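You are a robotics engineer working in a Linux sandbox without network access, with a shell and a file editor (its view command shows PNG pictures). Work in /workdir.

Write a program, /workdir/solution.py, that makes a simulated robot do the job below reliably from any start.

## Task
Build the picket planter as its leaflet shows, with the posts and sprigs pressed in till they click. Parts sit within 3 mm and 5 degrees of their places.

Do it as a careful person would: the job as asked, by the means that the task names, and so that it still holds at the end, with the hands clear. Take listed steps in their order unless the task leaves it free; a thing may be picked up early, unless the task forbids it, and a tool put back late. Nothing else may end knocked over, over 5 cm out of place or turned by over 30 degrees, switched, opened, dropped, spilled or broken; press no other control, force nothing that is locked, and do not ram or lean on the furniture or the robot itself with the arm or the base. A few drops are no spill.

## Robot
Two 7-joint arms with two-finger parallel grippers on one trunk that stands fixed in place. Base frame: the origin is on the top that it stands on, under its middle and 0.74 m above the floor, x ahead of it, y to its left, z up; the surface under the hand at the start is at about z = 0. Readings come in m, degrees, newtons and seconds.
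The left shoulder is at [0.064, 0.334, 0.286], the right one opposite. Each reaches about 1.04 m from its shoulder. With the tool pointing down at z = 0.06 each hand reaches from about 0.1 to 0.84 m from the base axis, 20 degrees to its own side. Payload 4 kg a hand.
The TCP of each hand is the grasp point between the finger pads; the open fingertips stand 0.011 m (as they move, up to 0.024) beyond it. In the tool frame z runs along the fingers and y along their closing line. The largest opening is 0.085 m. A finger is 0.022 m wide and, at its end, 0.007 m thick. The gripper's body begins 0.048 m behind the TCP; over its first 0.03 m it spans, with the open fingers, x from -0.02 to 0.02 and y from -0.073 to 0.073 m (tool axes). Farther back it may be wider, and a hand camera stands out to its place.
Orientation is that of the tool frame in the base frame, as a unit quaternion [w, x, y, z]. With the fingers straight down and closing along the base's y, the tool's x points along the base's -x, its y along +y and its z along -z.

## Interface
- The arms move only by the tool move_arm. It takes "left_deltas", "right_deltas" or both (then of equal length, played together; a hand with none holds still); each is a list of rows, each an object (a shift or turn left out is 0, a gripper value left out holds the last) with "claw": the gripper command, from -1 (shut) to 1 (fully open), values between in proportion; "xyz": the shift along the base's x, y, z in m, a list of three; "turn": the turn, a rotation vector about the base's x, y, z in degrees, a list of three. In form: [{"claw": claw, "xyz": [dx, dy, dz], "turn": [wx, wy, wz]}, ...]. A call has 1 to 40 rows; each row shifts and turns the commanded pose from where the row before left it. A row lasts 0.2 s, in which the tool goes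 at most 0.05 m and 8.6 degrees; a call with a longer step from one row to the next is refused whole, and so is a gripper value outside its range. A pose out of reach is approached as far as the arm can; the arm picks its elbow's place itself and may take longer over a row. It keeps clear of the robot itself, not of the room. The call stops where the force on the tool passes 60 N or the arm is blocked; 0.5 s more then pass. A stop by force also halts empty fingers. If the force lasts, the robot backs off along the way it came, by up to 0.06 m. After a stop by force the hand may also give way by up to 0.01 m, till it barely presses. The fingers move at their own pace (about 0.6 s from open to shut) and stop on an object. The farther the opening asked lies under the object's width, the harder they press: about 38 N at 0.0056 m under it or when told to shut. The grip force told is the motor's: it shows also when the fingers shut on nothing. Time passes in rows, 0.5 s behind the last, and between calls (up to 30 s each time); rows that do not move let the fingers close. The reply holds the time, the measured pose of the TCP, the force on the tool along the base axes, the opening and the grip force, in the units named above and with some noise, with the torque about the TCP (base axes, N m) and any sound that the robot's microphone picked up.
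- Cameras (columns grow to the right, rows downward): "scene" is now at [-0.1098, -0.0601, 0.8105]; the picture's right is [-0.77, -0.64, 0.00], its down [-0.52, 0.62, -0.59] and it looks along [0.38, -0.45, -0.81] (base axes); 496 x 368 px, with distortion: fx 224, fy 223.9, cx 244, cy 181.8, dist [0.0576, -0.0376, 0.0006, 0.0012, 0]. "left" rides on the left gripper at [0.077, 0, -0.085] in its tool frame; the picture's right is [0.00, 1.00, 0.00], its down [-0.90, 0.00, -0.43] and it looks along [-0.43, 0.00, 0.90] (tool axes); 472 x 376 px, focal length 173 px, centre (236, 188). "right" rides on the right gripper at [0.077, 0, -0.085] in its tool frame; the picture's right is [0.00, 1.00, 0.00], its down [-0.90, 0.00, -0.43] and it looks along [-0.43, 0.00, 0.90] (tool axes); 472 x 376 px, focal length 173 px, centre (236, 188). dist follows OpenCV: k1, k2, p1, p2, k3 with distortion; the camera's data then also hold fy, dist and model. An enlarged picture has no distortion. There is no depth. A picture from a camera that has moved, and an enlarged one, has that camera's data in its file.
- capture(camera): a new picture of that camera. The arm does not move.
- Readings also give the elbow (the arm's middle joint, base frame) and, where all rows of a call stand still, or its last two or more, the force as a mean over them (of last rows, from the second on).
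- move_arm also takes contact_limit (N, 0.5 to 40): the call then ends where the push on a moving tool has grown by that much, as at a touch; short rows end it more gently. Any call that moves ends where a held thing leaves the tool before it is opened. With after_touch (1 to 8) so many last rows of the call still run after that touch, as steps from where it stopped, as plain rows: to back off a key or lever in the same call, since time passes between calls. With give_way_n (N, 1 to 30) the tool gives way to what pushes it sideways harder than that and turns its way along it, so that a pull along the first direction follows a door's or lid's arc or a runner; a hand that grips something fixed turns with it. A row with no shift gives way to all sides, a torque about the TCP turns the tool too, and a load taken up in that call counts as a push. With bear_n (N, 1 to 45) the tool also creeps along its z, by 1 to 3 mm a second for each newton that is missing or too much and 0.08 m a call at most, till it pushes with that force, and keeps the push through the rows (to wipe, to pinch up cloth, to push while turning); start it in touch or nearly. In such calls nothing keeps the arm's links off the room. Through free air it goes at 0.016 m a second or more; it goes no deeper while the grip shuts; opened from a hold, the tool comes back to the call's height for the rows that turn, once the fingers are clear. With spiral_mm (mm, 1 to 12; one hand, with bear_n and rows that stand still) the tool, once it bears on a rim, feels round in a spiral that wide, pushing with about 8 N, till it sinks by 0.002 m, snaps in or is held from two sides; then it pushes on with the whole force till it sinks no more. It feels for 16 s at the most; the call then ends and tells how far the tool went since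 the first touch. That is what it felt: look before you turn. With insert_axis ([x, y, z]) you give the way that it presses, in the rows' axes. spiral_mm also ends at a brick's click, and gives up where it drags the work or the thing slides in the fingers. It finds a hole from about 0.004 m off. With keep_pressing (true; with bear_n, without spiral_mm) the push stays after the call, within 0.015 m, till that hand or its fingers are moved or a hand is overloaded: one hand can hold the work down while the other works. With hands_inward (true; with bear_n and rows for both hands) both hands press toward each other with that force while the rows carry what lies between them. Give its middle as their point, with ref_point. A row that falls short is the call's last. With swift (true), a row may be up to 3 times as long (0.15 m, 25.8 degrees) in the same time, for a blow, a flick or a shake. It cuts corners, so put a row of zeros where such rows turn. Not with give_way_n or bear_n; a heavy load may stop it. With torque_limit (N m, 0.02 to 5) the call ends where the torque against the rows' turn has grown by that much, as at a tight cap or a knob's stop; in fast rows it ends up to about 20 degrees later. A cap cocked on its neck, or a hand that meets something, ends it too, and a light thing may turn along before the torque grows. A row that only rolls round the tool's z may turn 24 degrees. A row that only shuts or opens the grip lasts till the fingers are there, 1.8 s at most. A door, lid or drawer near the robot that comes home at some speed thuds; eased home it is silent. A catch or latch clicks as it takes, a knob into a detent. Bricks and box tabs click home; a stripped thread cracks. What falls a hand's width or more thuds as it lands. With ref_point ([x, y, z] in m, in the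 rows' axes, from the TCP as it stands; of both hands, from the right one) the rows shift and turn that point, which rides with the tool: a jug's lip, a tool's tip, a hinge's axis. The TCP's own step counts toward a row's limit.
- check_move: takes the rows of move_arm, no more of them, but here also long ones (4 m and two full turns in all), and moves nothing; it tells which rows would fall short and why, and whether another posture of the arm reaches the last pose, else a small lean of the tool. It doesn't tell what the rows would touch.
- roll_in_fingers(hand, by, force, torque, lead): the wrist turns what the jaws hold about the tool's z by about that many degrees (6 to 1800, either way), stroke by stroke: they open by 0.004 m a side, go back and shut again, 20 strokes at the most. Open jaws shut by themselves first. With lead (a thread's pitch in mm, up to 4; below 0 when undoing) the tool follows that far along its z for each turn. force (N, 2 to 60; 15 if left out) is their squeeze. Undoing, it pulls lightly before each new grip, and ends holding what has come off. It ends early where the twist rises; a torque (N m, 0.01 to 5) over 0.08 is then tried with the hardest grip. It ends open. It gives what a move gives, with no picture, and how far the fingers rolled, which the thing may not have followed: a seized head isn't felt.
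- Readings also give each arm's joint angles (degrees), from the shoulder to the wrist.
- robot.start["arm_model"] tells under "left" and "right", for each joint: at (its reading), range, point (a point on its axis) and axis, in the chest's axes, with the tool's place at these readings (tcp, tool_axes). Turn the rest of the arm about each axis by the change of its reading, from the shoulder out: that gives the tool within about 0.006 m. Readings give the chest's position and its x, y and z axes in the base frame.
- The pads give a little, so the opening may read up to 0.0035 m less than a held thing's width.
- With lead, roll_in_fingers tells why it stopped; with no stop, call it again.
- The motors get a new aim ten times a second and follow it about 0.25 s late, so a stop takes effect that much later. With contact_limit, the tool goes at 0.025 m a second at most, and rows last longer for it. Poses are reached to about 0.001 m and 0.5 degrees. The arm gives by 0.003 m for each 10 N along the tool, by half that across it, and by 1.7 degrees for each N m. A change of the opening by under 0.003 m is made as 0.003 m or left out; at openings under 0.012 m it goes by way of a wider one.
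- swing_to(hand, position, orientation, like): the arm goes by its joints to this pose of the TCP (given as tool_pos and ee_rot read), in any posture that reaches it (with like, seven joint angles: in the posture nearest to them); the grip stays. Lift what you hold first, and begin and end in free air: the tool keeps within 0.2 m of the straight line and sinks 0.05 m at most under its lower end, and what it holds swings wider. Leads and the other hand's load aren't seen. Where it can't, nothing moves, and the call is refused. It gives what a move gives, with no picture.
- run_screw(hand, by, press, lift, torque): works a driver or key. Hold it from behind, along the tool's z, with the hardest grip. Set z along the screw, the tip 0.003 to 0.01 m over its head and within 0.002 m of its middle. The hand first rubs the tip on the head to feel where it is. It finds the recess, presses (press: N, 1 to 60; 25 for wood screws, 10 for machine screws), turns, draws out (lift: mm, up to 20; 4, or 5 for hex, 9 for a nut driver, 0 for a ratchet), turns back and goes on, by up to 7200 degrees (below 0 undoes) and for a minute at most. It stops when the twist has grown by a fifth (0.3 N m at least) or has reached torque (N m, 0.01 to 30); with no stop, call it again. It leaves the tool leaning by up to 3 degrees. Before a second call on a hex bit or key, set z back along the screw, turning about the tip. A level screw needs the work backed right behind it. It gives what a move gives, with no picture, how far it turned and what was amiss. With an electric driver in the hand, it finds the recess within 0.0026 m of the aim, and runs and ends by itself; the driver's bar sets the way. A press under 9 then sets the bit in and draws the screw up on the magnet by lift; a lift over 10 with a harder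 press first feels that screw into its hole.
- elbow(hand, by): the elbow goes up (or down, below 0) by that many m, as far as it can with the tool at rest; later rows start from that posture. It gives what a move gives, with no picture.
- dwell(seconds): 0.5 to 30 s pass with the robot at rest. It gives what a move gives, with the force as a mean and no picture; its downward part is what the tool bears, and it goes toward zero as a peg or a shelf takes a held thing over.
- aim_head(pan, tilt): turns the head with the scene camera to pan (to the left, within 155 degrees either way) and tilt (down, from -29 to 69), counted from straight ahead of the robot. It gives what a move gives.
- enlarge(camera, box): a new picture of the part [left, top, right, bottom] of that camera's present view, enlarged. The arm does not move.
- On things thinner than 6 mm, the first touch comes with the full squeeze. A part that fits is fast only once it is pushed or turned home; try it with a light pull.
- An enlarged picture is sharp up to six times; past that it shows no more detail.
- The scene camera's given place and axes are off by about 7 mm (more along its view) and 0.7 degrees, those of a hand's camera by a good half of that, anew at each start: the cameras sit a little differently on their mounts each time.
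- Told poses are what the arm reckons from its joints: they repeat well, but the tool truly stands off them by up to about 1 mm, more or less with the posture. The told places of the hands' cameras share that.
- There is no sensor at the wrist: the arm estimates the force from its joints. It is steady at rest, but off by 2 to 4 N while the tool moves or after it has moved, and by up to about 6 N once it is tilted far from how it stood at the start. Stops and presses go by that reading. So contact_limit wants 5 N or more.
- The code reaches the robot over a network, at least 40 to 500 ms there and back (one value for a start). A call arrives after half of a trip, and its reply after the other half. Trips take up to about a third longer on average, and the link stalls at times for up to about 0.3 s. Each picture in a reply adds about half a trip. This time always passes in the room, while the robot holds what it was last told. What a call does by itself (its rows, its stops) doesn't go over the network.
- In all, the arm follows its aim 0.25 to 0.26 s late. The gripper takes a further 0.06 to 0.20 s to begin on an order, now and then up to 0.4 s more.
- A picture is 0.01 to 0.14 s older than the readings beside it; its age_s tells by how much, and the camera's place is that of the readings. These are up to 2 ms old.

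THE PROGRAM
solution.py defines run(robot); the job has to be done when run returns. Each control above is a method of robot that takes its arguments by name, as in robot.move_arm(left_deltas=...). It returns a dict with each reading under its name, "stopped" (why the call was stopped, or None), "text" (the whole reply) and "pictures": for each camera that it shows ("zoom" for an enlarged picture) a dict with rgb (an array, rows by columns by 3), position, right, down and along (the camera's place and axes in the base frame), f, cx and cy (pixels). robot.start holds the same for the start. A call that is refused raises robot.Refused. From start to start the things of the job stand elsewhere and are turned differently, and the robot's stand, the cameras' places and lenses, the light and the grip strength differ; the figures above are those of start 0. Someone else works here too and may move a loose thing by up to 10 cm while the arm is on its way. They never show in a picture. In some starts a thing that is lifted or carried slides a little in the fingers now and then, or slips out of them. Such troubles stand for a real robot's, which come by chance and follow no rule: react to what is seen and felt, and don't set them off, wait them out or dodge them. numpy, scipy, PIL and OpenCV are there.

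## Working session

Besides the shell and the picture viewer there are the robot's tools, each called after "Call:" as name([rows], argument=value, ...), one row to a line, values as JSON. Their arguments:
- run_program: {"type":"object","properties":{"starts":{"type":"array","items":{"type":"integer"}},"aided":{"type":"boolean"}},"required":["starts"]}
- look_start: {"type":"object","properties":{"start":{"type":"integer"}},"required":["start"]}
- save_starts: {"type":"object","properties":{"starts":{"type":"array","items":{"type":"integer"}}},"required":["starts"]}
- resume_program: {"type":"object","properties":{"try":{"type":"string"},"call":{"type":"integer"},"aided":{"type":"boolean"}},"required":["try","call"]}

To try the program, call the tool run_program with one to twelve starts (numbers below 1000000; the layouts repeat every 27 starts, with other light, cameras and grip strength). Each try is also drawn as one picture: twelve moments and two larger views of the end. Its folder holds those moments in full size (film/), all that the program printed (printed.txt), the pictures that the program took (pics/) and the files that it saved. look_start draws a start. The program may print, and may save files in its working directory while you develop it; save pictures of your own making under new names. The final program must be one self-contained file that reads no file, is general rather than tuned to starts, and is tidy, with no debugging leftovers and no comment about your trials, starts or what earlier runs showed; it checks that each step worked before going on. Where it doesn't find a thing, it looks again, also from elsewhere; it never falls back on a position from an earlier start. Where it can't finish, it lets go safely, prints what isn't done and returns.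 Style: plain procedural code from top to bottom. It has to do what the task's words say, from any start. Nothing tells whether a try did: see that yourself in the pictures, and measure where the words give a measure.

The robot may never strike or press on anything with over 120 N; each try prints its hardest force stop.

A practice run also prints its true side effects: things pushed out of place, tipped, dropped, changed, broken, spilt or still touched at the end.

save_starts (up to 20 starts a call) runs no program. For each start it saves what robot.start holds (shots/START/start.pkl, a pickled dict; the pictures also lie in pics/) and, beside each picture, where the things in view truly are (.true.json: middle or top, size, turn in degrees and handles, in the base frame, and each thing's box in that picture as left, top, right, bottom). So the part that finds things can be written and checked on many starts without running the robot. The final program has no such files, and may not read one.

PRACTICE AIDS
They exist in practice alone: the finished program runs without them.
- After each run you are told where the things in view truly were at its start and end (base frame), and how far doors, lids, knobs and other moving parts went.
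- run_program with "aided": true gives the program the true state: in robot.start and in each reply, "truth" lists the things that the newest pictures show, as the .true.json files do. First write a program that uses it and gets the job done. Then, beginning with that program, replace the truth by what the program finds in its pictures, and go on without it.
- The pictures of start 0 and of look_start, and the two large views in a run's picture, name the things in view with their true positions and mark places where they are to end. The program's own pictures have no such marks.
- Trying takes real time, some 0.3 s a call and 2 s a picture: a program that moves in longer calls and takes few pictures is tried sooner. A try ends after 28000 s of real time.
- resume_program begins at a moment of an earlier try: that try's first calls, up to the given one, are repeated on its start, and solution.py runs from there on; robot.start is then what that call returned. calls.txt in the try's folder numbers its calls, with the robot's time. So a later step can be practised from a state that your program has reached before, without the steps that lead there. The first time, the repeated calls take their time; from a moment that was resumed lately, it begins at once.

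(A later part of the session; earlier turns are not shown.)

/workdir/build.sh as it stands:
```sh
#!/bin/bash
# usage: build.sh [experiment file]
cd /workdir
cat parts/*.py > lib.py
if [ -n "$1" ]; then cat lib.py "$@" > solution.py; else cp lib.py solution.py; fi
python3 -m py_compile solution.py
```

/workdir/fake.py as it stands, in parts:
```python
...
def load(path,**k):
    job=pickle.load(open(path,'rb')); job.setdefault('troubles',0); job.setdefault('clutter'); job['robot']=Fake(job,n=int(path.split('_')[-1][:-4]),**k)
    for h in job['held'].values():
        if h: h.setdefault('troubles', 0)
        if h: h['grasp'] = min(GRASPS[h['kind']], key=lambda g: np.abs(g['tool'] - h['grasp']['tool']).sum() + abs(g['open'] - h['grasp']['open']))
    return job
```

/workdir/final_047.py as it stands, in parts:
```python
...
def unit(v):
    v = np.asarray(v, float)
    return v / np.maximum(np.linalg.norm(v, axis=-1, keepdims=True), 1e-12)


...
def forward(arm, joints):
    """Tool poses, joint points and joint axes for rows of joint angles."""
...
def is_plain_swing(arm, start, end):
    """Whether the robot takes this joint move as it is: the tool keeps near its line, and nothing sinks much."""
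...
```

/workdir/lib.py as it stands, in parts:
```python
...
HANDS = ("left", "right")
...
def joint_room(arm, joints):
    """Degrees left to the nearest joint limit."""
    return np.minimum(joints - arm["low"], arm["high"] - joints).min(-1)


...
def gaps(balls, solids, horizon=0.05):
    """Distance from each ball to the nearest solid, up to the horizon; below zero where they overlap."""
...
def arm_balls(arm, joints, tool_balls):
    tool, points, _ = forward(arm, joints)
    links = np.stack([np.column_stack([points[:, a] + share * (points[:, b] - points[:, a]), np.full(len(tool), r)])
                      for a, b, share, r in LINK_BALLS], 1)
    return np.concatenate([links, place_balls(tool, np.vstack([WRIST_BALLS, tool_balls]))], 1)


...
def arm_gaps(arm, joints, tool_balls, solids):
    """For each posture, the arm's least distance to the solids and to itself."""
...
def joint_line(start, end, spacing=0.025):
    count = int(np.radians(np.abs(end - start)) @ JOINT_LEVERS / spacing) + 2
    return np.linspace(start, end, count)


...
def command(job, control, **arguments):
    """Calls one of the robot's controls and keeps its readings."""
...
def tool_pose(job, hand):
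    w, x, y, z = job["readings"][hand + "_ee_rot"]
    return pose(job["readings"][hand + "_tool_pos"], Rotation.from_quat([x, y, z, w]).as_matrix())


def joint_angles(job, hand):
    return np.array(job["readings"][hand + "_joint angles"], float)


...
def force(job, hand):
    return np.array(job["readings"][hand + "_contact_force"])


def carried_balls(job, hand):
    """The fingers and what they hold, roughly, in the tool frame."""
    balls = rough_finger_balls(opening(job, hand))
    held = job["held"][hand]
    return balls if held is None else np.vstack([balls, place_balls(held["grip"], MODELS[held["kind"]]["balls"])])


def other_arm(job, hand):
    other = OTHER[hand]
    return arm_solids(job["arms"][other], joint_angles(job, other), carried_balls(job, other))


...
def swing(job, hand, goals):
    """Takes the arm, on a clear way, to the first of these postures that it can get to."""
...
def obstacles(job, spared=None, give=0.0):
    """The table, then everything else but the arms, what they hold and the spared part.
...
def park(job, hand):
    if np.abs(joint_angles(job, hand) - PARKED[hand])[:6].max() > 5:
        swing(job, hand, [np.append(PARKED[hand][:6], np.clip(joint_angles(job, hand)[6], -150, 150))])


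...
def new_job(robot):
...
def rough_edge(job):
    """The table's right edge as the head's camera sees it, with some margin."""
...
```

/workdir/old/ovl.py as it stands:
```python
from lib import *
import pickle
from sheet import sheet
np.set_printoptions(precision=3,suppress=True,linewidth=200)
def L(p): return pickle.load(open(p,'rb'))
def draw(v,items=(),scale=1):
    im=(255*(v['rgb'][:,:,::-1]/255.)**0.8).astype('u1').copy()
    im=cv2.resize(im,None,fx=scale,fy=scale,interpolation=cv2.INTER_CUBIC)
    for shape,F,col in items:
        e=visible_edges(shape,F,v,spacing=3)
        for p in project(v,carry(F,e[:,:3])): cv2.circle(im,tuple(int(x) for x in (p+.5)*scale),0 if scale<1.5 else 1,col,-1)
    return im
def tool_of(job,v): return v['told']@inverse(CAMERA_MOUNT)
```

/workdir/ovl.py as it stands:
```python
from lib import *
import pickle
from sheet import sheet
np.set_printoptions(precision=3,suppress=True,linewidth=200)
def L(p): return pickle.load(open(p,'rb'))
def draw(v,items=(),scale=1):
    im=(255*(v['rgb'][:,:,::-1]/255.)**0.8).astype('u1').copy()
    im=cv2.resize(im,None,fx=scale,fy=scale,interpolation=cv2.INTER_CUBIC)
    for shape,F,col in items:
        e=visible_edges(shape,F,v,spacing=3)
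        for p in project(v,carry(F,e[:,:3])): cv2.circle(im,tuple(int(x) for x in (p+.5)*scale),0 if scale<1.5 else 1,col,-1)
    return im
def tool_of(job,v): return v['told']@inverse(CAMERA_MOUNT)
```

```bash
cd /workdir && cat > tmp/w8.py <<'E'
import pickle,sys
sys.path.insert(0,'.')
from final_047 import *
np.set_printoptions(precision=3,suppress=True,linewidth=220)
rows,cons=pickle.load(open('tmp/rows2.pkl','rb'))
arm=next(r['arm'] for r in rows if r['hand']=='right')
q0=np.array([75.3,-12.6,118.6,134,-110.7,-36.6,5.8]); qs=np.array([67.7,-2.2,64.4,107.5,-110.6,5.9,7.6])
for t in np.arange(0,3.01,.2):
    q=q0+t*(qs-q0); T=forward(arm,np.linspace(q0,q,21))[0]; p=T[:,:3,3]
    d=p-p[0]; u=unit(p[-1]-p[0]+1e-9); perp=np.linalg.norm(d-np.outer(np.clip(d@u,0,d[-1]@u),u),axis=1).max()
    print('%.1f'%t,q.round(0),p[-1],T[-1,:3,2],'stray %.3f perp %.3f'%(np.linalg.norm(p-np.linspace(p[0],p[-1],21),axis=1).max(),perp),is_plain_swing(arm,q0,q))
E
python3 tmp/w8.py; sed -n 1,140p parts/60_plan.py
```

```text
0.0 [  75.  -13.  119.  134. -111.  -37.    6.] [ 0.226 -0.685  0.201] [-0.025 -0.536 -0.844] stray 0.000 perp 0.000 True
0.2 [  74.  -11.  108.  129. -111.  -28.    6.] [ 0.356 -0.673  0.254] [ 0.276 -0.563 -0.779] stray 0.006 perp 0.005 True
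0.4 [  72.   -8.   97.  123. -111.  -20.    7.] [ 0.475 -0.62   0.321] [ 0.554 -0.496 -0.669] stray 0.022 perp 0.022 True
0.6 [  71.   -6.   86.  118. -111.  -11.    7.] [ 0.572 -0.529  0.396] [ 0.776 -0.339 -0.532] stray 0.049 perp 0.049 True
0.8 [  69.   -4.   75.  113. -111.   -3.    7.] [ 0.636 -0.407  0.471] [ 0.916 -0.11  -0.386] stray 0.087 perp 0.086 True
1.0 [  68.   -2.   64.  108. -111.    6.    8.] [ 0.661 -0.267  0.542] [ 0.956  0.161 -0.245] stray 0.133 perp 0.132 False
1.2 [  66.   -0.   54.  102. -111.   14.    8.] [ 0.643 -0.12   0.605] [ 0.891  0.438 -0.118] stray 0.186 perp 0.185 False
1.4 [  65.    2.   43.   97. -111.   23.    8.] [0.586 0.017 0.659] [ 0.727  0.686 -0.007] stray 0.245 perp 0.243 False
1.6 [  63.    4.   32.   92. -111.   31.    9.] [0.495 0.133 0.706] [0.484 0.87  0.089] stray 0.305 perp 0.304 False
1.8 [  62.    6.   21.   86. -111.   40.    9.] [0.381 0.217 0.747] [0.191 0.966 0.175] stray 0.367 perp 0.366 False
2.0 [  60.    8.   10.   81. -110.   48.    9.] [0.256 0.262 0.787] [-0.118  0.96   0.255] stray 0.426 perp 0.426 False
2.2 [  59.   10.   -1.   76. -110.   57.   10.] [0.133 0.267 0.825] [-0.405  0.852  0.332] stray 0.482 perp 0.481 False
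2.4 [  57.   12.  -11.   70. -110.   65.   10.] [0.026 0.235 0.864] [-0.639  0.654  0.405] stray 0.532 perp 0.531 False
2.6 [  56.   14.  -22.   65. -110.   74.   10.] [-0.055  0.172  0.902] [-0.793  0.39   0.468] stray 0.578 perp 0.576 False
2.8 [  54.   17.  -33.   60. -110.   82.   11.] [-0.103  0.088  0.936] [-0.856  0.089  0.509] stray 0.619 perp 0.612 False
3.0 [  53.   19.  -44.   54. -110.   91.   11.] [-0.117 -0.006  0.962] [-0.828 -0.217  0.517] stray 0.656 perp 0.639 False


# ---------------------------------------------------------------- planning grasps
# A grasp holds the tool's pose in the part's frame. Only "final" grasps can put a part into the planter.

def grasp_at(pinch, rot, width, depth, cost, zone, margin=0.012, final=False):
    """Fingers that come `margin` wider than `width` and close round the pinch point, their tips `depth` beyond it."""
    tool = pose(np.subtract(pinch, (fingertip(width) - depth) * rot[:, 2]), rot)
    return {"tool": tool, "pinch": np.array(pinch), "width": width, "open": width + margin,
            "cost": cost, "zone": zone, "final": final}


def leaning(lean, sideways=0):
    """The tool's axes when it points at the part's foot, leaning about its closing line."""
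    return turn(Y, lean) @ DOWN @ turn(X, sideways)


def lean_cost(lean):
    return (lean / 45) ** 2 + 0.4 * (lean > 0)


def sprig_grasps(kind):
    head, width, depth = SPRIG_LEAVES[kind] + HEAD, 0.031, 0.007
    if kind == "blossom":
        head, width, depth = head + 0.005, 0.029, 0.009
    grasps = []
    leans = [(a, 0) for a in range(-120, 121, 12)] + [(a, b) for a in range(-36, 1, 12) for b in (-12, 12)]
    for lean, sideways in leans:
        rot, sine, final = leaning(lean, sideways), np.sin(np.radians(lean)), -48 <= lean <= 0
        cost = 0.7 * lean_cost(lean) + abs(sideways) / 10 if final else 0.2
        pinch = head * Z + 0.004 * sine * rot[:, 0]
        grasps.append(grasp_at(pinch, rot, width, depth + 0.003 * abs(sine), cost, "top", 0.014, final))
    for height in sorted({0.048, SPRIG_LEAVES[kind] - 0.021}):
        for lean in (75, 90, 105, 120, 135, 150):
            grasps += [grasp_at(height * Z, leaning(side * lean), 0.006, 0.008, abs(lean - 95) / 150, "low", 0.02)
                       for side in (-1, 1)]
    for lean in (-135, -120, -105, -90, -75, 75, 90, 105, 120, 135):
        grasps += [grasp_at(height * Z, leaning(lean), 0.006, 0.0055, 0.6 + (height < SPRIG_PEG) / 2, "low", 0.008)
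                   for height in (0.009, 0.044, SPRIG_LEAVES[kind] - 0.014)]
    grasps += [grasp_at(head * Z, leaning(side * lean), width, 0.005, 0.6, "top", 0.008)
               for lean in range(45, 121, 15) for side in (-1, 1)]
    return grasps


def post_grasps():
    grasps = [grasp_at(0.085 * Z, leaning(lean), 0.018, 0.016, lean_cost(lean), "top", 0.01, final=True)
              for lean in range(-40, 31, 10)]
    for lean in (60, 75, 90, 105, 120):
        grasps += [grasp_at(height * Z, leaning(side * angle), 0.018, 0.007, abs(lean - 90) / 100, zone)
                   for side in (-1, 1) for height, zone, angle in ((0.082, "top", lean - 15), (0.03, "low", lean + 15))]
    return grasps


def panel_grasps():
    grasps = [grasp_at((x * np.sign(lean), 0, 0.061), leaning(lean), 0.008, 0.011, lean_cost(lean) + 8 * x, "top",
                       final=True)
              for lean in range(-40, 31, 10) for x in ((0, 0.02, 0.036) if abs(lean) > 15 else (0,))]
    grasps += [grasp_at((0, 0, 0.012), leaning(lean), 0.008, 0.01, 0.1, "low") for lean in (150, 180, 210)]
    for lean in (-25, -12, 0, 12, 25):
        for roll in (0, 180):
            rot = turn(X, lean) @ np.column_stack([Z, X, Y]) @ turn(Z, roll)
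            grasps += [grasp_at(height * Z, rot, 0.025, 0.0022 - abs(lean) / 9000, 0.1 + abs(lean) / 25, "flat", 0.007)
                       for height in (0.036, 0.082)]
    return grasps


def clear_of_part(kind, grasp):
    """Whether the open hand stays off the part; the panel's solids don't show the gaps between its pickets."""
    hand = place_balls(grasp["tool"], hand_balls(grasp["open"]))
    return grasp["zone"] == "flat" or gaps(hand, MODELS[kind]["solids"]).min() > 0.001


GRASPS = {kind: [grasp for grasp in grasps if clear_of_part(kind, grasp)] for kind, grasps in
          {"post": post_grasps(), "panel": panel_grasps(),
           **{kind: sprig_grasps(kind) for kind in SPRIG_LEAVES}}.items()}


def backed(tool, distance):
    return shifted(tool, -distance * tool[:3, 2])


def turns_of(kind):
    return np.array([turned(Z, angle) for angle in MODELS[kind]["turns"]])


def parked_solids(job, hand):
    return arm_solids(job["arms"][hand], PARKED[hand], rough_finger_balls(FULL_OPENING))


def best_option(job, hand, tools, width, way_of, solids, costs=0.0):
    """Among the tool poses, the cheapest at which the fingers have room and the arm can go its way."""
    arm = job["arms"][hand]
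    span = np.linalg.norm(tools[:, :3, 3] - 0.3095 * tools[:, :3, 2] - arm["points"][1], axis=1)
    stations = np.stack([tools @ pose(-back * Z) for back in (0, 0.015, 0.04)], 1)
    raised = np.stack([pose(up * Z) @ tools for up in (0, 0.055, 0.11)], 1)
    room = gaps(place_balls(stations, hand_balls(width)), solids + both_columns(job), 0.01).min((1, 2))
    berth = gaps(place_balls(raised, hand_balls(width)), both_columns(job), 0.03).min((1, 2))
    costs = costs + 0.7 * (1 - room / 0.01) ** 2 + (1 - berth / 0.03) ** 2 + 0.8 * np.abs(span - 0.47) + variety(job, 1)
    best = None
    for k in [k for k in np.argsort(costs) if room[k] > 0.001 and berth[k] > -0.008 and 0.23 < span[k] < 0.74][:8]:
        if best is not None and costs[k] > best["cost"] - 0.15:
            break
        way = way_of(tools[k])
        joints, merit = rate_postures(arm, way, solids + parked_solids(job, OTHER[hand]))
        if len(joints) and (best is None or costs[k] + 0.8 * (1 - merit[0]) < best["cost"]):
            best = {"hand": hand, "tool": tools[k], "way": way, "cost": costs[k] + 0.8 * (1 - merit[0])}
    return best


def cheapest(options):
    return min(filter(None, options), key=lambda option: option["cost"], default=None)


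def is_upright(part):
    return part["frame"][2, 2] > 0.95


def lift_for(part):
    return 0.11 if part["kind"] in ("post", "panel") else 0.06 if is_upright(part) else 0.09


def pick_option(job, hand, part, grasp, solids):
    tools = part["frame"] @ turns_of(part["kind"]) @ grasp["tool"]
    costs = 2.5 * tools[:, 2, 1] ** 2
    for tried in job["failed"]:
        costs += 1.5 * np.exp(-(np.linalg.norm(tools[:, :3, 3] - tried[:3, 3], axis=1) / 0.02) ** 2)
    option = best_option(job, hand, tools, grasp["open"],
                         lambda tool: [backed(tool, 0.07), tool, shifted(tool, lift_for(part) * Z)], solids, costs)
    return option and dict(option, grasp=grasp)


def hover_shift(job, place):
    """From a part's place to where it is held for a look: up, and away from the other sprigs or a near shoulder."""
    kind, frame = PLACES[place]
    if kind in SPRIG_LEAVES:
        return 0.1 * Z + 0.35 * job["base"][:3, :3] @ (frame[:3, 3] * [1, 1, 0])
    away = min(((carry(job["base"], frame[:3, 3]) - arm["points"][0]) * [1, 1, 0] for arm in job["arms"].values()),
               key=np.linalg.norm)
    return (0.06 if kind == "post" else 0.108) * Z + np.clip(0.15 - np.linalg.norm(away), 0, 0.04) * unit(away)
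```

```bash
cd /workdir && cat > exp/e55.py <<'E'

import pickle, time
def run(robot):
    job = new_job(robot); job['edge'] = rough_edge(job); rng = np.random.default_rng(1)
    np.set_printoptions(precision=1, suppress=True, linewidth=200)
    for h in HANDS: park(job, h)
    h = 'right'; arm = job['arms'][h]; solids = obstacles(job) + other_arm(job, h); n = 0; out = []
    for _ in range(100000):
        if n >= 110: break
        b = np.array([rng.uniform(20, 110), rng.uniform(-3, 3), 0, rng.uniform(85, 125), rng.uniform(-130, 130), rng.uniform(-4, 4), rng.uniform(-60, 60)])
        b[2] = b[0] - rng.uniform(35, 70)
        if n % 4 == 1: b[1] = rng.uniform(-30, -15)
        if n % 4 == 2: b[5] = rng.uniform(20, 50)
        a = b + np.array([8, -10, 50, 25, 0, -40, 0]) * rng.uniform(0.3, 1, 7) * rng.choice([-1, 1], 7) + rng.normal(0, 5, 7)
        if joint_room(arm, a) < 5 or not is_plain_swing(arm, a, b): continue
        if gaps(arm_balls(arm, joint_line(a, b), carried_balls(job, h))[:, 8:], solids, 0.1).min() < 0.09: continue
        if arm_gaps(arm, joint_line(a, b), carried_balls(job, h), solids).min() < 0.03: continue
        n += 1
        try:
            swing(job, h, [a])
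            t0 = command(job, 'dwell', seconds=0.5)['time']; a = joint_angles(job, h)
            T = forward(arm, b[None])[0][0]; x, y, z, w = Rotation.from_matrix(T[:3, :3]).as_quat().tolist()
            r = command(job, 'swing_to', hand=h, position=T[:3, 3].tolist(), orientation=[w, x, y, z], like=b.tolist()); job['aim'][h] = T
        except (Trouble, robot.Refused) as e:
            print('fail', a, b, e); continue
        e = joint_angles(job, h); D = np.abs(b - a); res = r['time'] - t0 - (max(D[:4].max() * .0439, D[4:].max() * .0501) + .91)
        print('res %.1f' % res, 'off', 1000 * (tool_pose(job, h) - T)[:3, 3], 'like', b, 'dq', e - b, 'F', force(job, h), r['stopped'])
E
./build.sh exp/e55.py
```

```text
(no output)
```

Call:
run_program(starts=[0])

```text
start 0: the program ran to its end; ended at 1091 s after 393 calls; force stops 0; side effects: none; picture: runs/055_start0/film.png
truly, at the start (base frame, m): planter base middle [0.22, -0.368, 0.026], turned -88.0 degrees; fence panel middle [0.177, -0.16, 0.053], turned -92.0 degrees; fence panel middle [0.227, -0.162, 0.053], turned -92.0 degrees; fence panel middle [0.277, -0.163, 0.053], turned -92.0 degrees; fence panel middle [0.327, -0.165, 0.053], turned -92.0 degrees; corner post middle [0.124, -0.095, 0.058], turned -92.0 degrees; corner post middle [0.122, -0.137, 0.058], turned -92.0 degrees; corner post middle [0.121, -0.179, 0.058], turned -92.0 degrees; corner post middle [0.12, -0.221, 0.058], turned -92.0 degrees; tall mandarin sprig middle [0.426, -0.255, 0.017], turned 169.0 degrees; blossom sprig middle [0.24, -0.643, 0.018], turned 85.0 degrees; blossom sprig middle [0.035, -0.521, 0.018], turned -148.0 degrees; short mandarin sprig middle [0.373, -0.368, 0.025],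 turned -14.0 degrees; short mandarin sprig middle [0.374, -0.663, 0.025], turned 57.0 degrees; short mandarin sprig middle [0.458, -0.57, 0.025], turned -17.0 degrees; short mandarin sprig middle [0.465, -0.361, 0.025], turned -48.0 degrees
truly, at the end (base frame, m): planter base middle [0.22, -0.368, 0.026], turned -88.0 degrees; fence panel middle [0.177, -0.16, 0.053], turned -92.0 degrees; fence panel middle [0.227, -0.162, 0.053], turned -92.0 degrees; fence panel middle [0.277, -0.163, 0.053], turned -92.0 degrees; fence panel middle [0.327, -0.165, 0.053], turned -92.0 degrees; corner post middle [0.124, -0.095, 0.058], turned -92.0 degrees; corner post middle [0.122, -0.137, 0.058], turned -92.0 degrees; corner post middle [0.121, -0.179, 0.058], turned -92.0 degrees; corner post middle [0.12, -0.221, 0.058], turned -92.0 degrees; tall mandarin sprig middle [0.426, -0.255, 0.017], turned 169.0 degrees; blossom sprig middle [0.24, -0.643, 0.018], turned 85.0 degrees; blossom sprig middle [0.035, -0.521, 0.018], turned -148.0 degrees; short mandarin sprig middle [0.373, -0.368, 0.025], turned -14.0 degrees; short mandarin sprig middle [0.374, -0.663, 0.025], turned 57.0 degrees; short mandarin sprig middle [0.458, -0.57, 0.025], turned -17.0 degrees; short mandarin sprig middle [0.465, -0.361, 0.025], turned -48.0 degrees
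3.3 -35.2] dq [-21.9   0.9 -21.8  -0.5  -5.2  -0.4   4.5] F [1.7 4.7 3.9] None
res -0.2 off [ 0.  -0.1  0.7] like [  52.   -21.7    0.9  119.  -110.9    1.8   -0.9] dq [-0.5  0.  -0.5 -0.1  0.6 -0.2 -1. ] F [3.3 4.1 2.7] None
res 0.0 off [0.2 0.6 0.1] like [ 25.9   2.4 -20.6 107.8 -89.2  20.3 -18.3] dq [ 6.4 -0.2  6.7 -0.   0.4  0.5 -0.5] F [3.1 3.6 0.1] None
res -0.1 off [-0.1  0.4 -0. ] like [ 20.   -1.9 -29.1 116.3 -81.4  -2.9  10. ] dq [12.8 -0.2 12.2  0.4  0.3 -0.7 -0.1] F [2.6 3.9 0.4] None
res -0.1 off [ 0.2  0.4 -0.7] like [ 37.    2.   -1.1  92.4 123.8  -2.   24.4] dq [-11.9   0.5 -12.6  -0.1  -1.    0.5   1.5] F [2.5 4.1 2.1] None
res -0.1 off [ 0.1  0.6 -0.6] like [  96.7  -23.5   50.1   95.8 -115.     0.3   13.6] dq [-0.6  0.3  0.2  0.2  4.   1.1 -4.5] F [2.6 4.6 1.8] None
res -0.1 off [0.2 0.4 0. ] like [ 50.7  -1.1  11.4  88.1 -39.1  47.2 -12.3] dq [ 2.8 -0.1  2.7 -0.   0.3 -0.2 -0.4] F [1.5 2.6 1.6] None
res -0.1 off [ 0.2  0.3 -0.4] like [ 23.7  -0.5 -20.5 111.8 -85.7   2.6 -45.7] dq [29.2 -0.7 28.7  0.8  2.4 -0.5 -2. ] F [0.8 3.8 0.3] None
res -0.1 off [ 0.1  0.6 -0.2] like [ 36.8  -2.8  -1.7 102.7 -47.2   3.2  57.5] dq [-1.9  0.1 -2.  -0.1  1.8 -0.2 -1.8] F [0.1 6.2 2.3] None
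res -0.2 off [ 0.7 -0.  -0.8] like [ 40.1 -15.7 -18.9 122.9 -15.5   3.3  51.7] dq [-0.4  0.  -0.4  0.   3.9 -0.1 -3.8] F [1.7 3.6 2. ] None
res -0.2 off [ 0.  -0.1  0.2] like [ 74.6  -2.6  13.  124.8  92.7  21.8 -42.2] dq [-8.8  0.4 -8.8 -0.2  0.6  0.  -0.8] F [0.8 5.7 3. ] None
res -0.1 off [-0.  -0.3 -0. ] like [  53.9   -2.8   11.   122.2 -115.2   -2.9  -35. ] dq [-6.2  0.2 -5.7 -0.1 -2.2  0.6  2.1] F [-0.8  2.5  2.2] None
res -0.0 off [-0.2  0.1  0.1] like [ 79.7  -2.2  37.5 123.1 -51.2  -3.6 -48.2] dq [-0.9  0.1 -0.9 -0.   2.8  0.2 -2.7] F [0.7 4.6 2.9] None
res -0.1 off [-0.4  0.7 -0.6] like [ 29.2 -28.9  -9.9 112.1 -66.6   0.9  31.1] dq [ 0.1  0.   0.   0.   6.6 -0.  -6.5] F [2.4 4.1 1.6] None
res -0.3 off [0.5 0.7 0.4] like [ 75.5  -0.5  16.4 124.8  84.2  42.2  17.2] dq [-21.7   0.7 -21.7  -0.9  -0.5  -0.1   0.2] F [0.6 4.1 0.6] None
res 0.1 off [ 0.2  0.5 -0.1] like [  73.    -0.6   16.9  105.3 -126.2    3.1  -22.6] dq [-3.5  0.1 -3.7 -0.2 -1.4 -0.3  1.1] F [1.  4.7 1.2] None
res -0.1 off [ 0.1 -0.1  0.3] like [  49.    -1.3   -2.9   97.2 -124.4   -3.8  -27. ] dq [17.  -0.5 16.5  0.4  3.1 -0.4 -2.7] F [0.2 2.5 4. ] None
res -0.2 off [-0.3  0.3  0.3] like [ 37.3 -17.2 -16.9  90.  -35.1  -0.7 -55.2] dq [-1.7 -0.1 -1.1 -0.2  2.   0.3 -2.8] F [3.6 4.5 1.5] None
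```

```bash
cd /workdir && cp final_047.py solution.py; cat runs/055_start0/printed.txt | sed 's/  */ /g' | cut -c1-200 | sort -k2 -n -r | head -50; grep -c fail runs/055_start0/printed.txt
```

```text
res 0.7 off [-0.2 -0.3 0.7] like [ 59.7 -25.6 -7.2 110.8 -18.6 0.1 39.4] dq [ 0.2 -0. 0.2 -0.1 8. 0. -8.1] F [2.3 3.9 4.1] None
res 0.7 off [-0. 0.3 -0.1] like [ 37.6 -23.5 -16.8 91.3 72.5 -3.2 42.8] dq [ 0.3 0. -0. -0. 0. 0.3 0.1] F [1.8 3.6 1.9] None
res 0.7 off [ 0.7 -0.9 0. ] like [ 35.1 -2.5 -3.6 117.3 48. -3.2 -30. ] dq [ 1.4 0. 1.2 -0.1 -1.7 0.5 1.7] F [1.5 3.6 1.6] None
res 0.7 off [ 0.3 0.7 -0.5] like [ 38.9 -1.4 2.3 112.2 -112.2 48.4 2.5] dq [ 4.1 -0.1 3.9 0. 0.2 -0.3 -0.1] F [2.2 3. 1.3] None
res 0.6 off [-0.4 0.9 -0.5] like [ 64.8 0.7 11.8 101.1 87. 49.1 25.4] dq [-14.2 0.4 -14.6 -0.3 0.3 0.4 -0.3] F [1.2 3.5 1.5] None
res 0.6 off [ 1. -0.3 -0.1] like [ 32.4 -29. -4.2 85.1 -34.9 -3.5 16.8] dq [-0.8 -0. -0.1 -0.1 3.4 0.3 -3.8] F [3.5 3.4 1.3] None
res 0.6 off [ 0.6 -0.8 -0.2] like [ 58. 1.1 -7. 88.3 105.7 36.6 52.6] dq [ 1.2 -0. 1.3 0.1 -0.1 0.2 0.3] F [2.1 5.2 1.1] None
res 0.6 off [ 0.3 -0.3 0.2] like [ 25.6 1.7 -16.9 99.3 -49.6 -2.1 44.8] dq [-4.2 0.1 -4.3 -0.1 0.4 0.1 -0.2] F [1.3 4.7 1.8] None
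res 0.5 off [-0. 0.8 -0.6] like [63.1 0.2 10.1 93.5 72.4 29.1 49.5] dq [-13.2 0.5 -13.4 -0.2 0.8 0.1 -0.6] F [1.3 3.5 2.7] None
res 0.5 off [ 0.9 -0.5 -0.4] like [ 26.8 -2.7 -41.2 121.1 91.4 0.7 40. ] dq [ 5.2 0.1 4.8 0.2 5.4 0.6 -5.1] F [0.7 2. 1.5] None
res 0.5 off [ 0.1 0. -0.5] like [ 75.5 2. 33.1 108. -27.3 0.7 48.7] dq [-4.3 0. -4.4 0. -3.2 -0.3 3.2] F [-0.5 3.5 2.6] None
res 0.2 off [ 0.1 -0. 0.1] like [ 21.9 0.6 -31.5 96.3 -15.9 45.8 28.7] dq [12.7 -0.4 12.7 0.5 -0.1 -0.2 0. ] F [2. 1.7 2.5] None
res 0.1 off [-0.7 0.3 0.1] like [ 52.2 -23.5 2.9 122.8 -52.7 -0.4 -14.2] dq [-0.3 -0.1 -0.4 0. -3. -0.1 2.9] F [1.3 5. 3. ] None
res 0.1 off [-0.4 0.1 -0.2] like [ 39.3 -2.3 -22.9 109. 79.3 1.7 24.9] dq [ 2.1 -0.1 2.1 0.1 0.2 -0. -0.3] F [2.1 3.4 1.6] None
res 0.1 off [-0.3 0.4 -0.6] like [ 31.6 -0.7 -13.2 94.9 124.3 31.2 -21. ] dq [10.9 -0.3 10.7 0.5 0.5 0.3 -0.1] F [3.6 4.5 3. ] None
res 0.1 off [-0.1 0.4 0.1] like [ 81.1 0. 24.7 95.7 19.8 46.5 -22.9] dq [ 6.3 -0.2 6.1 0.3 0.6 -0.2 -0.6] F [2.3 1.7 1.1] None
res 0.1 off [-0.1 -0.9 0.5] like [43.8 -1.3 7.6 88.9 62.6 1.2 12.8] dq [-17.2 0.4 -16.7 -0.3 -0.7 -0.4 0.4] F [2.4 4.5 2.4] None
res 0.1 off [-0.1 -0.2 0.9] like [ 98.4 -18.7 38.5 103.4 49. 2.9 -13.1] dq [ 1. -0.3 0.6 -0.3 -4. 0.7 4.4] F [0. 4.7 1. ] None
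res 0.1 off [ 0.2 0.5 -0.1] like [ 73. -0.6 16.9 105.3 -126.2 3.1 -22.6] dq [-3.5 0.1 -3.7 -0.2 -1.4 -0.3 1.1] F [1. 4.7 1.2] None
res 0.1 off [ 0.1 0.1 -0.9] like [ 88.6 -17.8 46.9 123.6 -120.5 3.9 23.9] dq [-1.7 0.6 -0.9 0.1 4. 1. -4.4] F [1.4 4.2 4.5] None
res 0.0 off [0.9 0.6 0.1] like [ 43.2 -1.2 -1.5 102.6 48. 44.1 30.1] dq [ 7.9 -0.1 7.8 -0.2 -0.3 0.4 0.5] F [0.9 2.8 0.7] None
res 0.0 off [0.2 0.6 0.1] like [ 25.9 2.4 -20.6 107.8 -89.2 20.3 -18.3] dq [ 6.4 -0.2 6.7 -0. 0.4 0.5 -0.5] F [3.1 3.6 0.1] None
res 0.0 off [0.1 0.5 0.5] like [ 89.8 -0.6 44.4 90.8 -86.3 3.6 14.4] dq [ 2.8 -0. 2.8 0.1 -2.4 -0.1 2.2] F [1.5 4.5 2.7] None
res 0.0 off [-0.8 0.5 -0.1] like [ 30.4 -0.7 -18.8 97.5 -100.6 2.6 44.9] dq [-2.2 0.1 -2.3 -0.1 1.8 -0.3 -1.9] F [0.1 3.6 0.2] None
res 0.0 off [-0.3 0.1 0.5] like [104. -28.8 41.2 93.4 -21.2 3.9 24.4] dq [ 0.2 -0. 0.1 0.1 -0.2 -0.2 0.3] F [ 1.9 5. -0.3] None
res 0.0 off [-0.3 -0. 0.1] like [ 28.1 -1.4 -41.4 103. 96.7 24.6 -41.7] dq [13.4 -0.1 12.8 0.2 -0.5 0.4 0.5] F [1.1 3.3 3.8] None
res 0.0 off [-0.2 0.5 -0.3] like [ 29.1 -25. -6.7 112.9 -125.7 0.7 41.6] dq [-0.5 -0. -0.3 0. 6.4 0.1 -6.7] F [3.3 4.6 2.1] None
res 0.0 off [-0.1 0. 0.5] like [ 81.5 -18.1 18.2 118.7 1.9 1.2 -5.4] dq [ 0.1 -0.1 0.1 -0.1 0.5 0.1 -0.7] F [ 2.2 2.1 -0.2] None
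res 0.0 off [ 1.3 -0.4 0.3] like [ 34.8 1.8 -0.8 108.3 128.7 -1.7 48.1] dq [-9.3 0.4 -9.1 -0.4 -2. -0.3 2.3] F [0.1 3.3 2.2] None
res 0.0 off [ 1. 0. -0.4] like [ 71. -17.9 30.7 93.3 -65.4 2.2 -22.9] dq [ 1.6 -0.2 1.1 0.1 0.9 -0.3 -0.2] F [1. 6.1 0.9] None
res 0.0 off [ 0.9 -0.4 0. ] like [ 54.7 2.8 -0.9 113.3 124.1 31.9 -4.6] dq [-4.5 0.2 -4.5 -0.2 -0.1 0.2 0.4] F [1.7 3.1 1.7] None
res -0.0 off [0.1 0.2 0.5] like [ 82.3 2.7 15.6 117.5 17.3 2.3 -36.6] dq [-2.3 0. -2.4 -0.2 0.8 0.1 -0.6] F [1.1 2.8 0.6] None
res -0.0 off [-0.2 0.1 0.1] like [ 79.7 -2.2 37.5 123.1 -51.2 -3.6 -48.2] dq [-0.9 0.1 -0.9 -0. 2.8 0.2 -2.7] F [0.7 4.6 2.9] None
res -0.0 off [-0.2 -0. -0.5] like [ 69.2 0.4 21.3 87.4 111.2 -3.8 48.1] dq [16. -0.5 16. 0.6 -2. 0. 2.2] F [0.9 3.9 0.9] None
res -0.0 off [ 0.5 0. -0. ] like [ 28.4 1.4 -24.8 93.5 6.7 35.6 -18.7] dq [14.7 -0.5 15.2 0.4 -1. -0. 1. ] F [2.4 1.7 1.1] None
res -0.0 off [ 0.3 -0.5 -0.7] like [ 80. -22.6 42.2 98.5 13.7 2.6 31.5] dq [ 0.1 -0.1 0.1 0.1 -1.2 -0.1 1.3] F [2.1 3.3 4.4] None
res -0.0 off [ 0.2 0.2 -0.3] like [ 76. -18. 20. 93.8 -67.5 -0.5 -2.9] dq [ 1.5 -0.1 0.8 0.2 2.6 -0.5 -2.5] F [0.4 6. 1.9] None
fail [ 85.6 -0.5 65.1 87.4 -112.2 35.6 38.2] [ 71.7 -2. 20.1 108.1 -108.7 -0.9 35.8] the right arm found no clear way
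res -0.1 off [0.5 0.1 0.2] like [59.1 2.4 11. 97.3 55.8 0.8 8.8] dq [-4.2 0.1 -4.2 -0.2 3.6 -0.1 -3.3] F [1.4 4.1 2.8] None
res -0.1 off [0.3 0. 0.5] like [ 87.5 1.2 41.9 92.4 127.6 0.1 -19.4] dq [-1.4 0.1 -1.4 -0.1 -9.9 0.2 9.7] F [0.6 4.9 3.6] None
res -0.1 off [0.2 0.4 0.2] like [ 67.2 -1.3 16.3 97.1 -76.5 3.6 -21.7] dq [ 4.5 -0.2 4.4 0. -0.3 -0. 0.1] F [0.6 3.1 2.2] None
res -0.1 off [0.2 0.4 0. ] like [ 50.7 -1.1 11.4 88.1 -39.1 47.2 -12.3] dq [ 2.8 -0.1 2.7 -0. 0.3 -0.2 -0.4] F [1.5 2.6 1.6] None
res -0.1 off [0.1 0.3 0.5] like [ 72.8 2.4 7. 105.9 26.3 1.4 3.5] dq [ 0.5 0. 0.4 -0.2 1.2 0.5 -1.4] F [2.2 2.3 2.5] None
res -0.1 off [0. 0.1 0.4] like [ 28.9 2.7 -19.4 115.7 71.9 0. 25.5] dq [ 8.3 -0.4 8.7 0.3 -0. -0.6 -0.2] F [2.1 2.2 1.6] None
res -0.1 off [-0.9 0.3 0.9] like [ 78.8 -1.1 16.9 107.7 78.6 0.2 51.2] dq [-2.2 0.1 -2.5 -0.1 4. 0.2 -4. ] F [1.7 2.5 2.7] None
res -0.1 off [-0.6 0.4 0. ] like [ 64.7 -1.9 17.5 117.9 -42.4 1.5 -33.8] dq [-7.5 0.2 -7.8 -0.1 -1.9 -0.3 1.8] F [1.2 1.5 1.4] None
res -0.1 off [-0.6 0.3 0.2] like [102. -1.4 32.2 114.9 116.9 27.3 32.9] dq [-2.1 -0. -2.1 -0.3 -1.1 -0.3 1.1] F [2.7 2.9 0.8] None
res -0.1 off [-0.5 0.3 0.8] like [ 28. -0.6 -26.7 108.1 -108.1 -0.3 6.6] dq [19.4 -0.6 18.9 0.5 4.5 -0.5 -4.5] F [1.8 2. 1.7] None
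res -0.1 off [-0.4 0.7 -0.6] like [ 29.2 -28.9 -9.9 112.1 -66.6 0.9 31.1] dq [ 0.1 0. 0. 0. 6.6 -0. -6.5] F [2.4 4.1 1.6] None
res -0.1 off [-0.4 0.2 0.4] like [ 90.2 -0.2 37.1 113.9 113. 20. 22.7] dq [-2.2 0. -2.3 -0.2 -0.6 0.1 0.8] F [1.4 2.8 3.4] None
1
```

```bash
cd /workdir && cat runs/048_start124/printed.txt; ls runs/048_start124/film; ls runs/048_start124/pics | head -30; ls runs/048_start124/pics | wc -l; cat t_post.py | head -40
```

```text
Trouble: the blossom is not as it was in the fingers.
Trouble: the blossom is not as it was in the fingers.
The planter is built.
00_0s.png
01_74s.png
02_145s.png
03_232s.png
04_325s.png
05_512s.png
06_710s.png
07_1030s.png
08_1236s.png
09_1525s.png
10_1790s.png
11_2144s.png
000_left.json
000_left.png
000_right.json
000_right.png
000_scene.json
000_scene.png
009_zoom.json
009_zoom.png
013_zoom.json
013_zoom.png
018_zoom.json
018_zoom.png
020_zoom.json
020_zoom.png
024_zoom.json
024_zoom.png
026_zoom.json
026_zoom.png
029_zoom.json
029_zoom.png
033_zoom.json
033_zoom.png
037_zoom.json
037_zoom.png
042_zoom.json
042_zoom.png
046_zoom.json
046_zoom.png
050_zoom.json
050_zoom.png
302
from ovl import *
import glob,json,sys
from PIL import Image
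def view_of(f):
    c=json.load(open(f[:-3]+'json')); F=pose(c['position'],Rotation.from_matrix(np.column_stack([c['right'],c['down'],c['along']])).as_matrix())
    rgb=np.array(Image.open(f).convert('RGB'))
    return dict(frame=F,told=F,rgb=rgb,f=c['f'],cx=c['cx'],cy=c['cy'],free_range=np.full((rgb.shape[0]//4+1,rgb.shape[1]//4+1),9,np.float32))
def check(run,x,y,yaw,corner,n=40):
    base=pose((x,y,0),turn(Z,yaw)); k=min(range(4),key=lambda k:np.linalg.norm((base@PLACES[k][1])[:2,3]-corner))
    rest=joined_shape('base',[p for j,p in enumerate(PLACES[:8]) if j!=k]); out=[]
    for f in sorted(glob.glob(run+'/pics/*zoom.png'))[-n:]:
        v=view_of(f)
        if not lookup(v,carry(base@PLACES[k][1],np.array([[0,0,.1]])))[2].all() or np.linalg.norm(v['frame'][:3,3]-base[:3,3])>0.45: continue
        b,s=fit_shape(rest,base,[v],(8,8,8,1,1,2),tries=400)
        if s<0.3: continue
        home=b@PLACES[k][1]; F,s2=fit_shape(MODELS['post']['shape'],home,[v],(1,1,6,1,1,1),hiders=placed_pieces(b,rest['pieces']),tries=300)
        out.append((s2,s,pose_error(home,F),v,home,f))
    out.sort(key=lambda o:-o[0]-o[1])
    for o in out[:3]: print(run,o[5][-12:],'share %.2f/%.2f'%o[:2],'off mm',(o[2][:3]*1000).round(1),'deg',np.degrees(o[2][3:]).round(1))
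    o=out[0]; im=draw(o[3]); c=project(o[3],carry(o[4],0.08*Z)); cv2.circle(im,tuple(int(a) for a in c),35,(0,0,255),2); cv2.putText(im,run[-3:],(5,25),0,0.9,(255,0,0),2)
    return cv2.resize(im,(472,376))
if __name__=='__main__':
    ims=[check('runs/044_start100',.216,-.367,-89.5,(.145,-.44)),check('runs/044_start107',.276,-.319,-85,(.354,-.384)),
         check('runs/044_start108',.22,-.372,-88,(.15,-.446)),check('runs/044_start109',.23,-.48,-90,(.158,-.552))]
    cv2.imwrite('tmp/a.png',np.vstack([np.hstack(ims[:2]),np.hstack(ims[2:])]))
```

View /workdir/runs/048_start124/film.png

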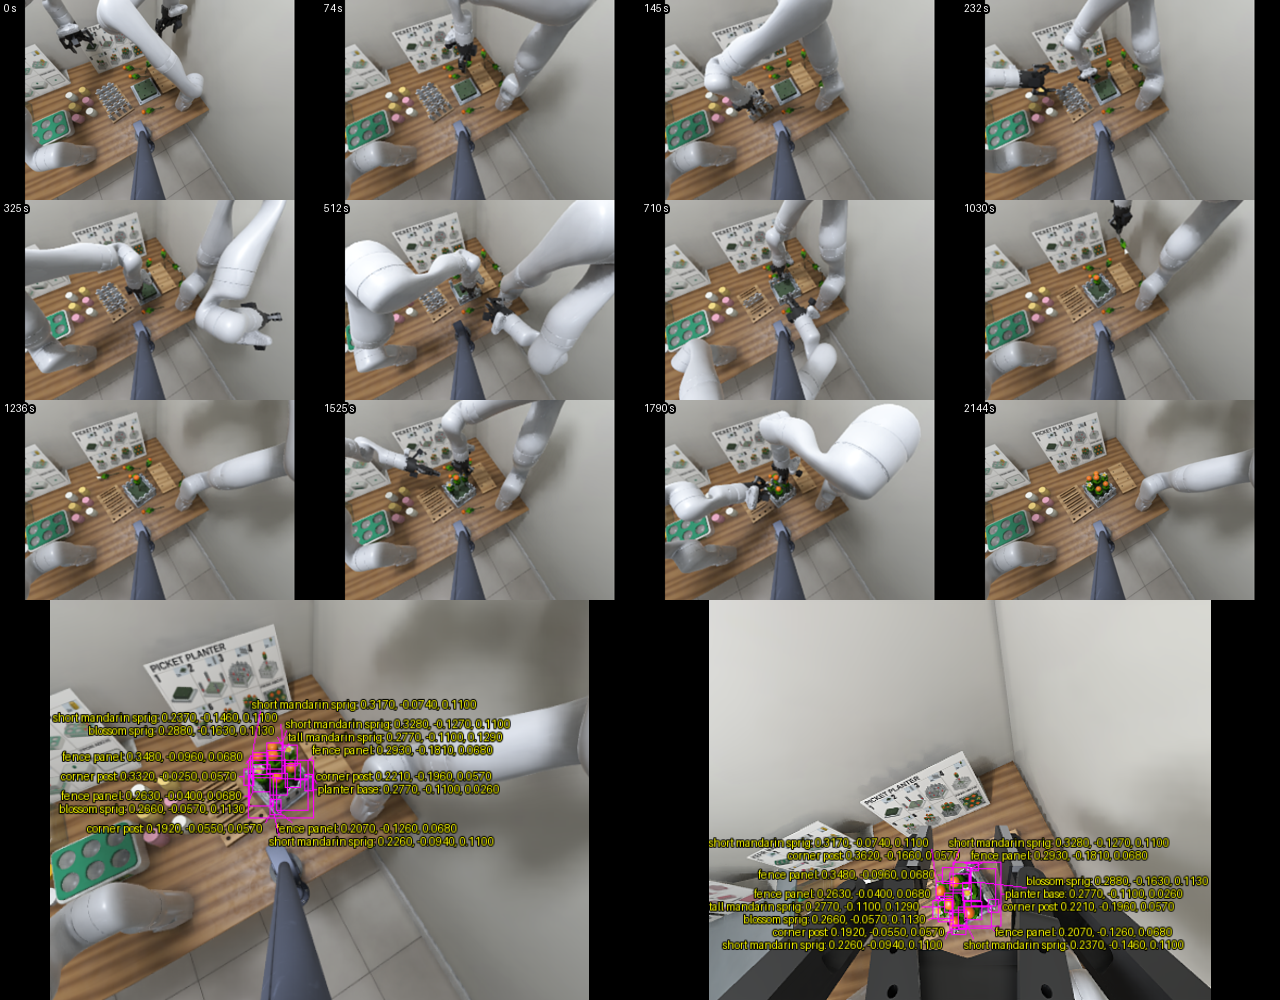

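```bash
cd /workdir && python3 - <<'E'
from PIL import Image
ims=[Image.open('runs/048_start124/film/'+n) for n in ('00_0s.png','07_1030s.png','08_1236s.png','09_1525s.png')]
w,h=ims[0].size; print(w,h)
box=(int(w*.25),int(h*.25),int(w*.7),int(h*.65))
out=Image.new('RGB',(1300,860))
for k,im in enumerate(ims): out.paste(im.crop(box).resize((650,430),Image.LANCZOS),(650*(k%2),430*(k//2)))
out.save('tmp/a.png')
E
awk '$2>950 && $2<1300' runs/048_start124/calls.txt | awk '{printf "%s:%s:%s  ", $1,$2,substr($4,1,5)}'
```

```text
640 400
411:960.0:swing  412:961.1:swing  413:963.5:swing  414:964.9:swing  415:970.1:swing  416:970.2:enlar  417:976.8:move_  418:985.4:swing  419:985.5:enlar  420:989.8:move_  421:992.8:move_  422:993.8:move_  423:995.4:move_  424:996.8:move_  425:1000.6:swing  426:1003.1:swing  427:1003.9:move_  428:1016.5:swing  429:1016.6:enlar  430:1016.7:enlar  431:1018.8:enlar  432:1019.0:enlar  433:1022.6:swing  434:1023.4:swing  435:1026.9:swing  436:1027.0:enlar  437:1029.8:swing  438:1029.9:enlar  439:1033.4:swing  440:1033.5:enlar  441:1039.0:swing  442:1044.1:swing  443:1044.2:enlar  444:1049.1:swing  445:1049.2:enlar  446:1051.8:swing  447:1051.9:enlar  448:1057.1:swing  449:1060.8:swing  450:1060.9:enlar  451:1066.8:swing  452:1066.9:enlar  453:1070.2:swing  454:1070.3:enlar  455:1104.3:swing  456:1105.6:swing  457:1110.8:swing  458:1111.6:move_  459:1115.1:swing  460:1119.6:swing  461:1121.0:swing  462:1121.1:enlar  463:1121.3:enlar  464:1123.5:enlar  465:1123.7:enlar  466:1128.8:swing  467:1132.5:swing  468:1133.6:swing  469:1137.1:swing  470:1137.2:enlar  471:1140.4:swing  472:1140.5:enlar  473:1142.8:swing  474:1142.9:enlar  475:1145.6:swing  476:1145.7:enlar  477:1150.5:swing  478:1150.6:enlar  479:1153.3:swing  480:1153.4:enlar  481:1158.6:swing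  482:1161.8:swing  483:1161.9:enlar  484:1170.4:swing  485:1170.5:enlar  486:1173.9:swing  487:1174.0:enlar  488:1208.3:swing  489:1209.4:swing  490:1213.6:swing  491:1214.6:swing  492:1218.0:move_  493:1221.1:move_  494:1222.2:move_  495:1223.9:move_  496:1236.3:swing  497:1237.3:swing  498:1241.5:swing  499:1241.6:enlar  500:1249.7:move_  501:1252.7:swing  502:1252.8:enlar  503:1257.5:move_  504:1260.5:move_  505:1261.7:move_  506:1263.3:move_  507:1264.7:move_  508:1271.4:swing  509:1276.5:swing  510:1277.7:move_  511:1289.7:swing  512:1289.8:enlar  513:1290.0:enlar  514:1292.0:move_  515:1295.0:move_  516:1296.2:move_  517:1297.2:move_  518:1298.8:move_  
```

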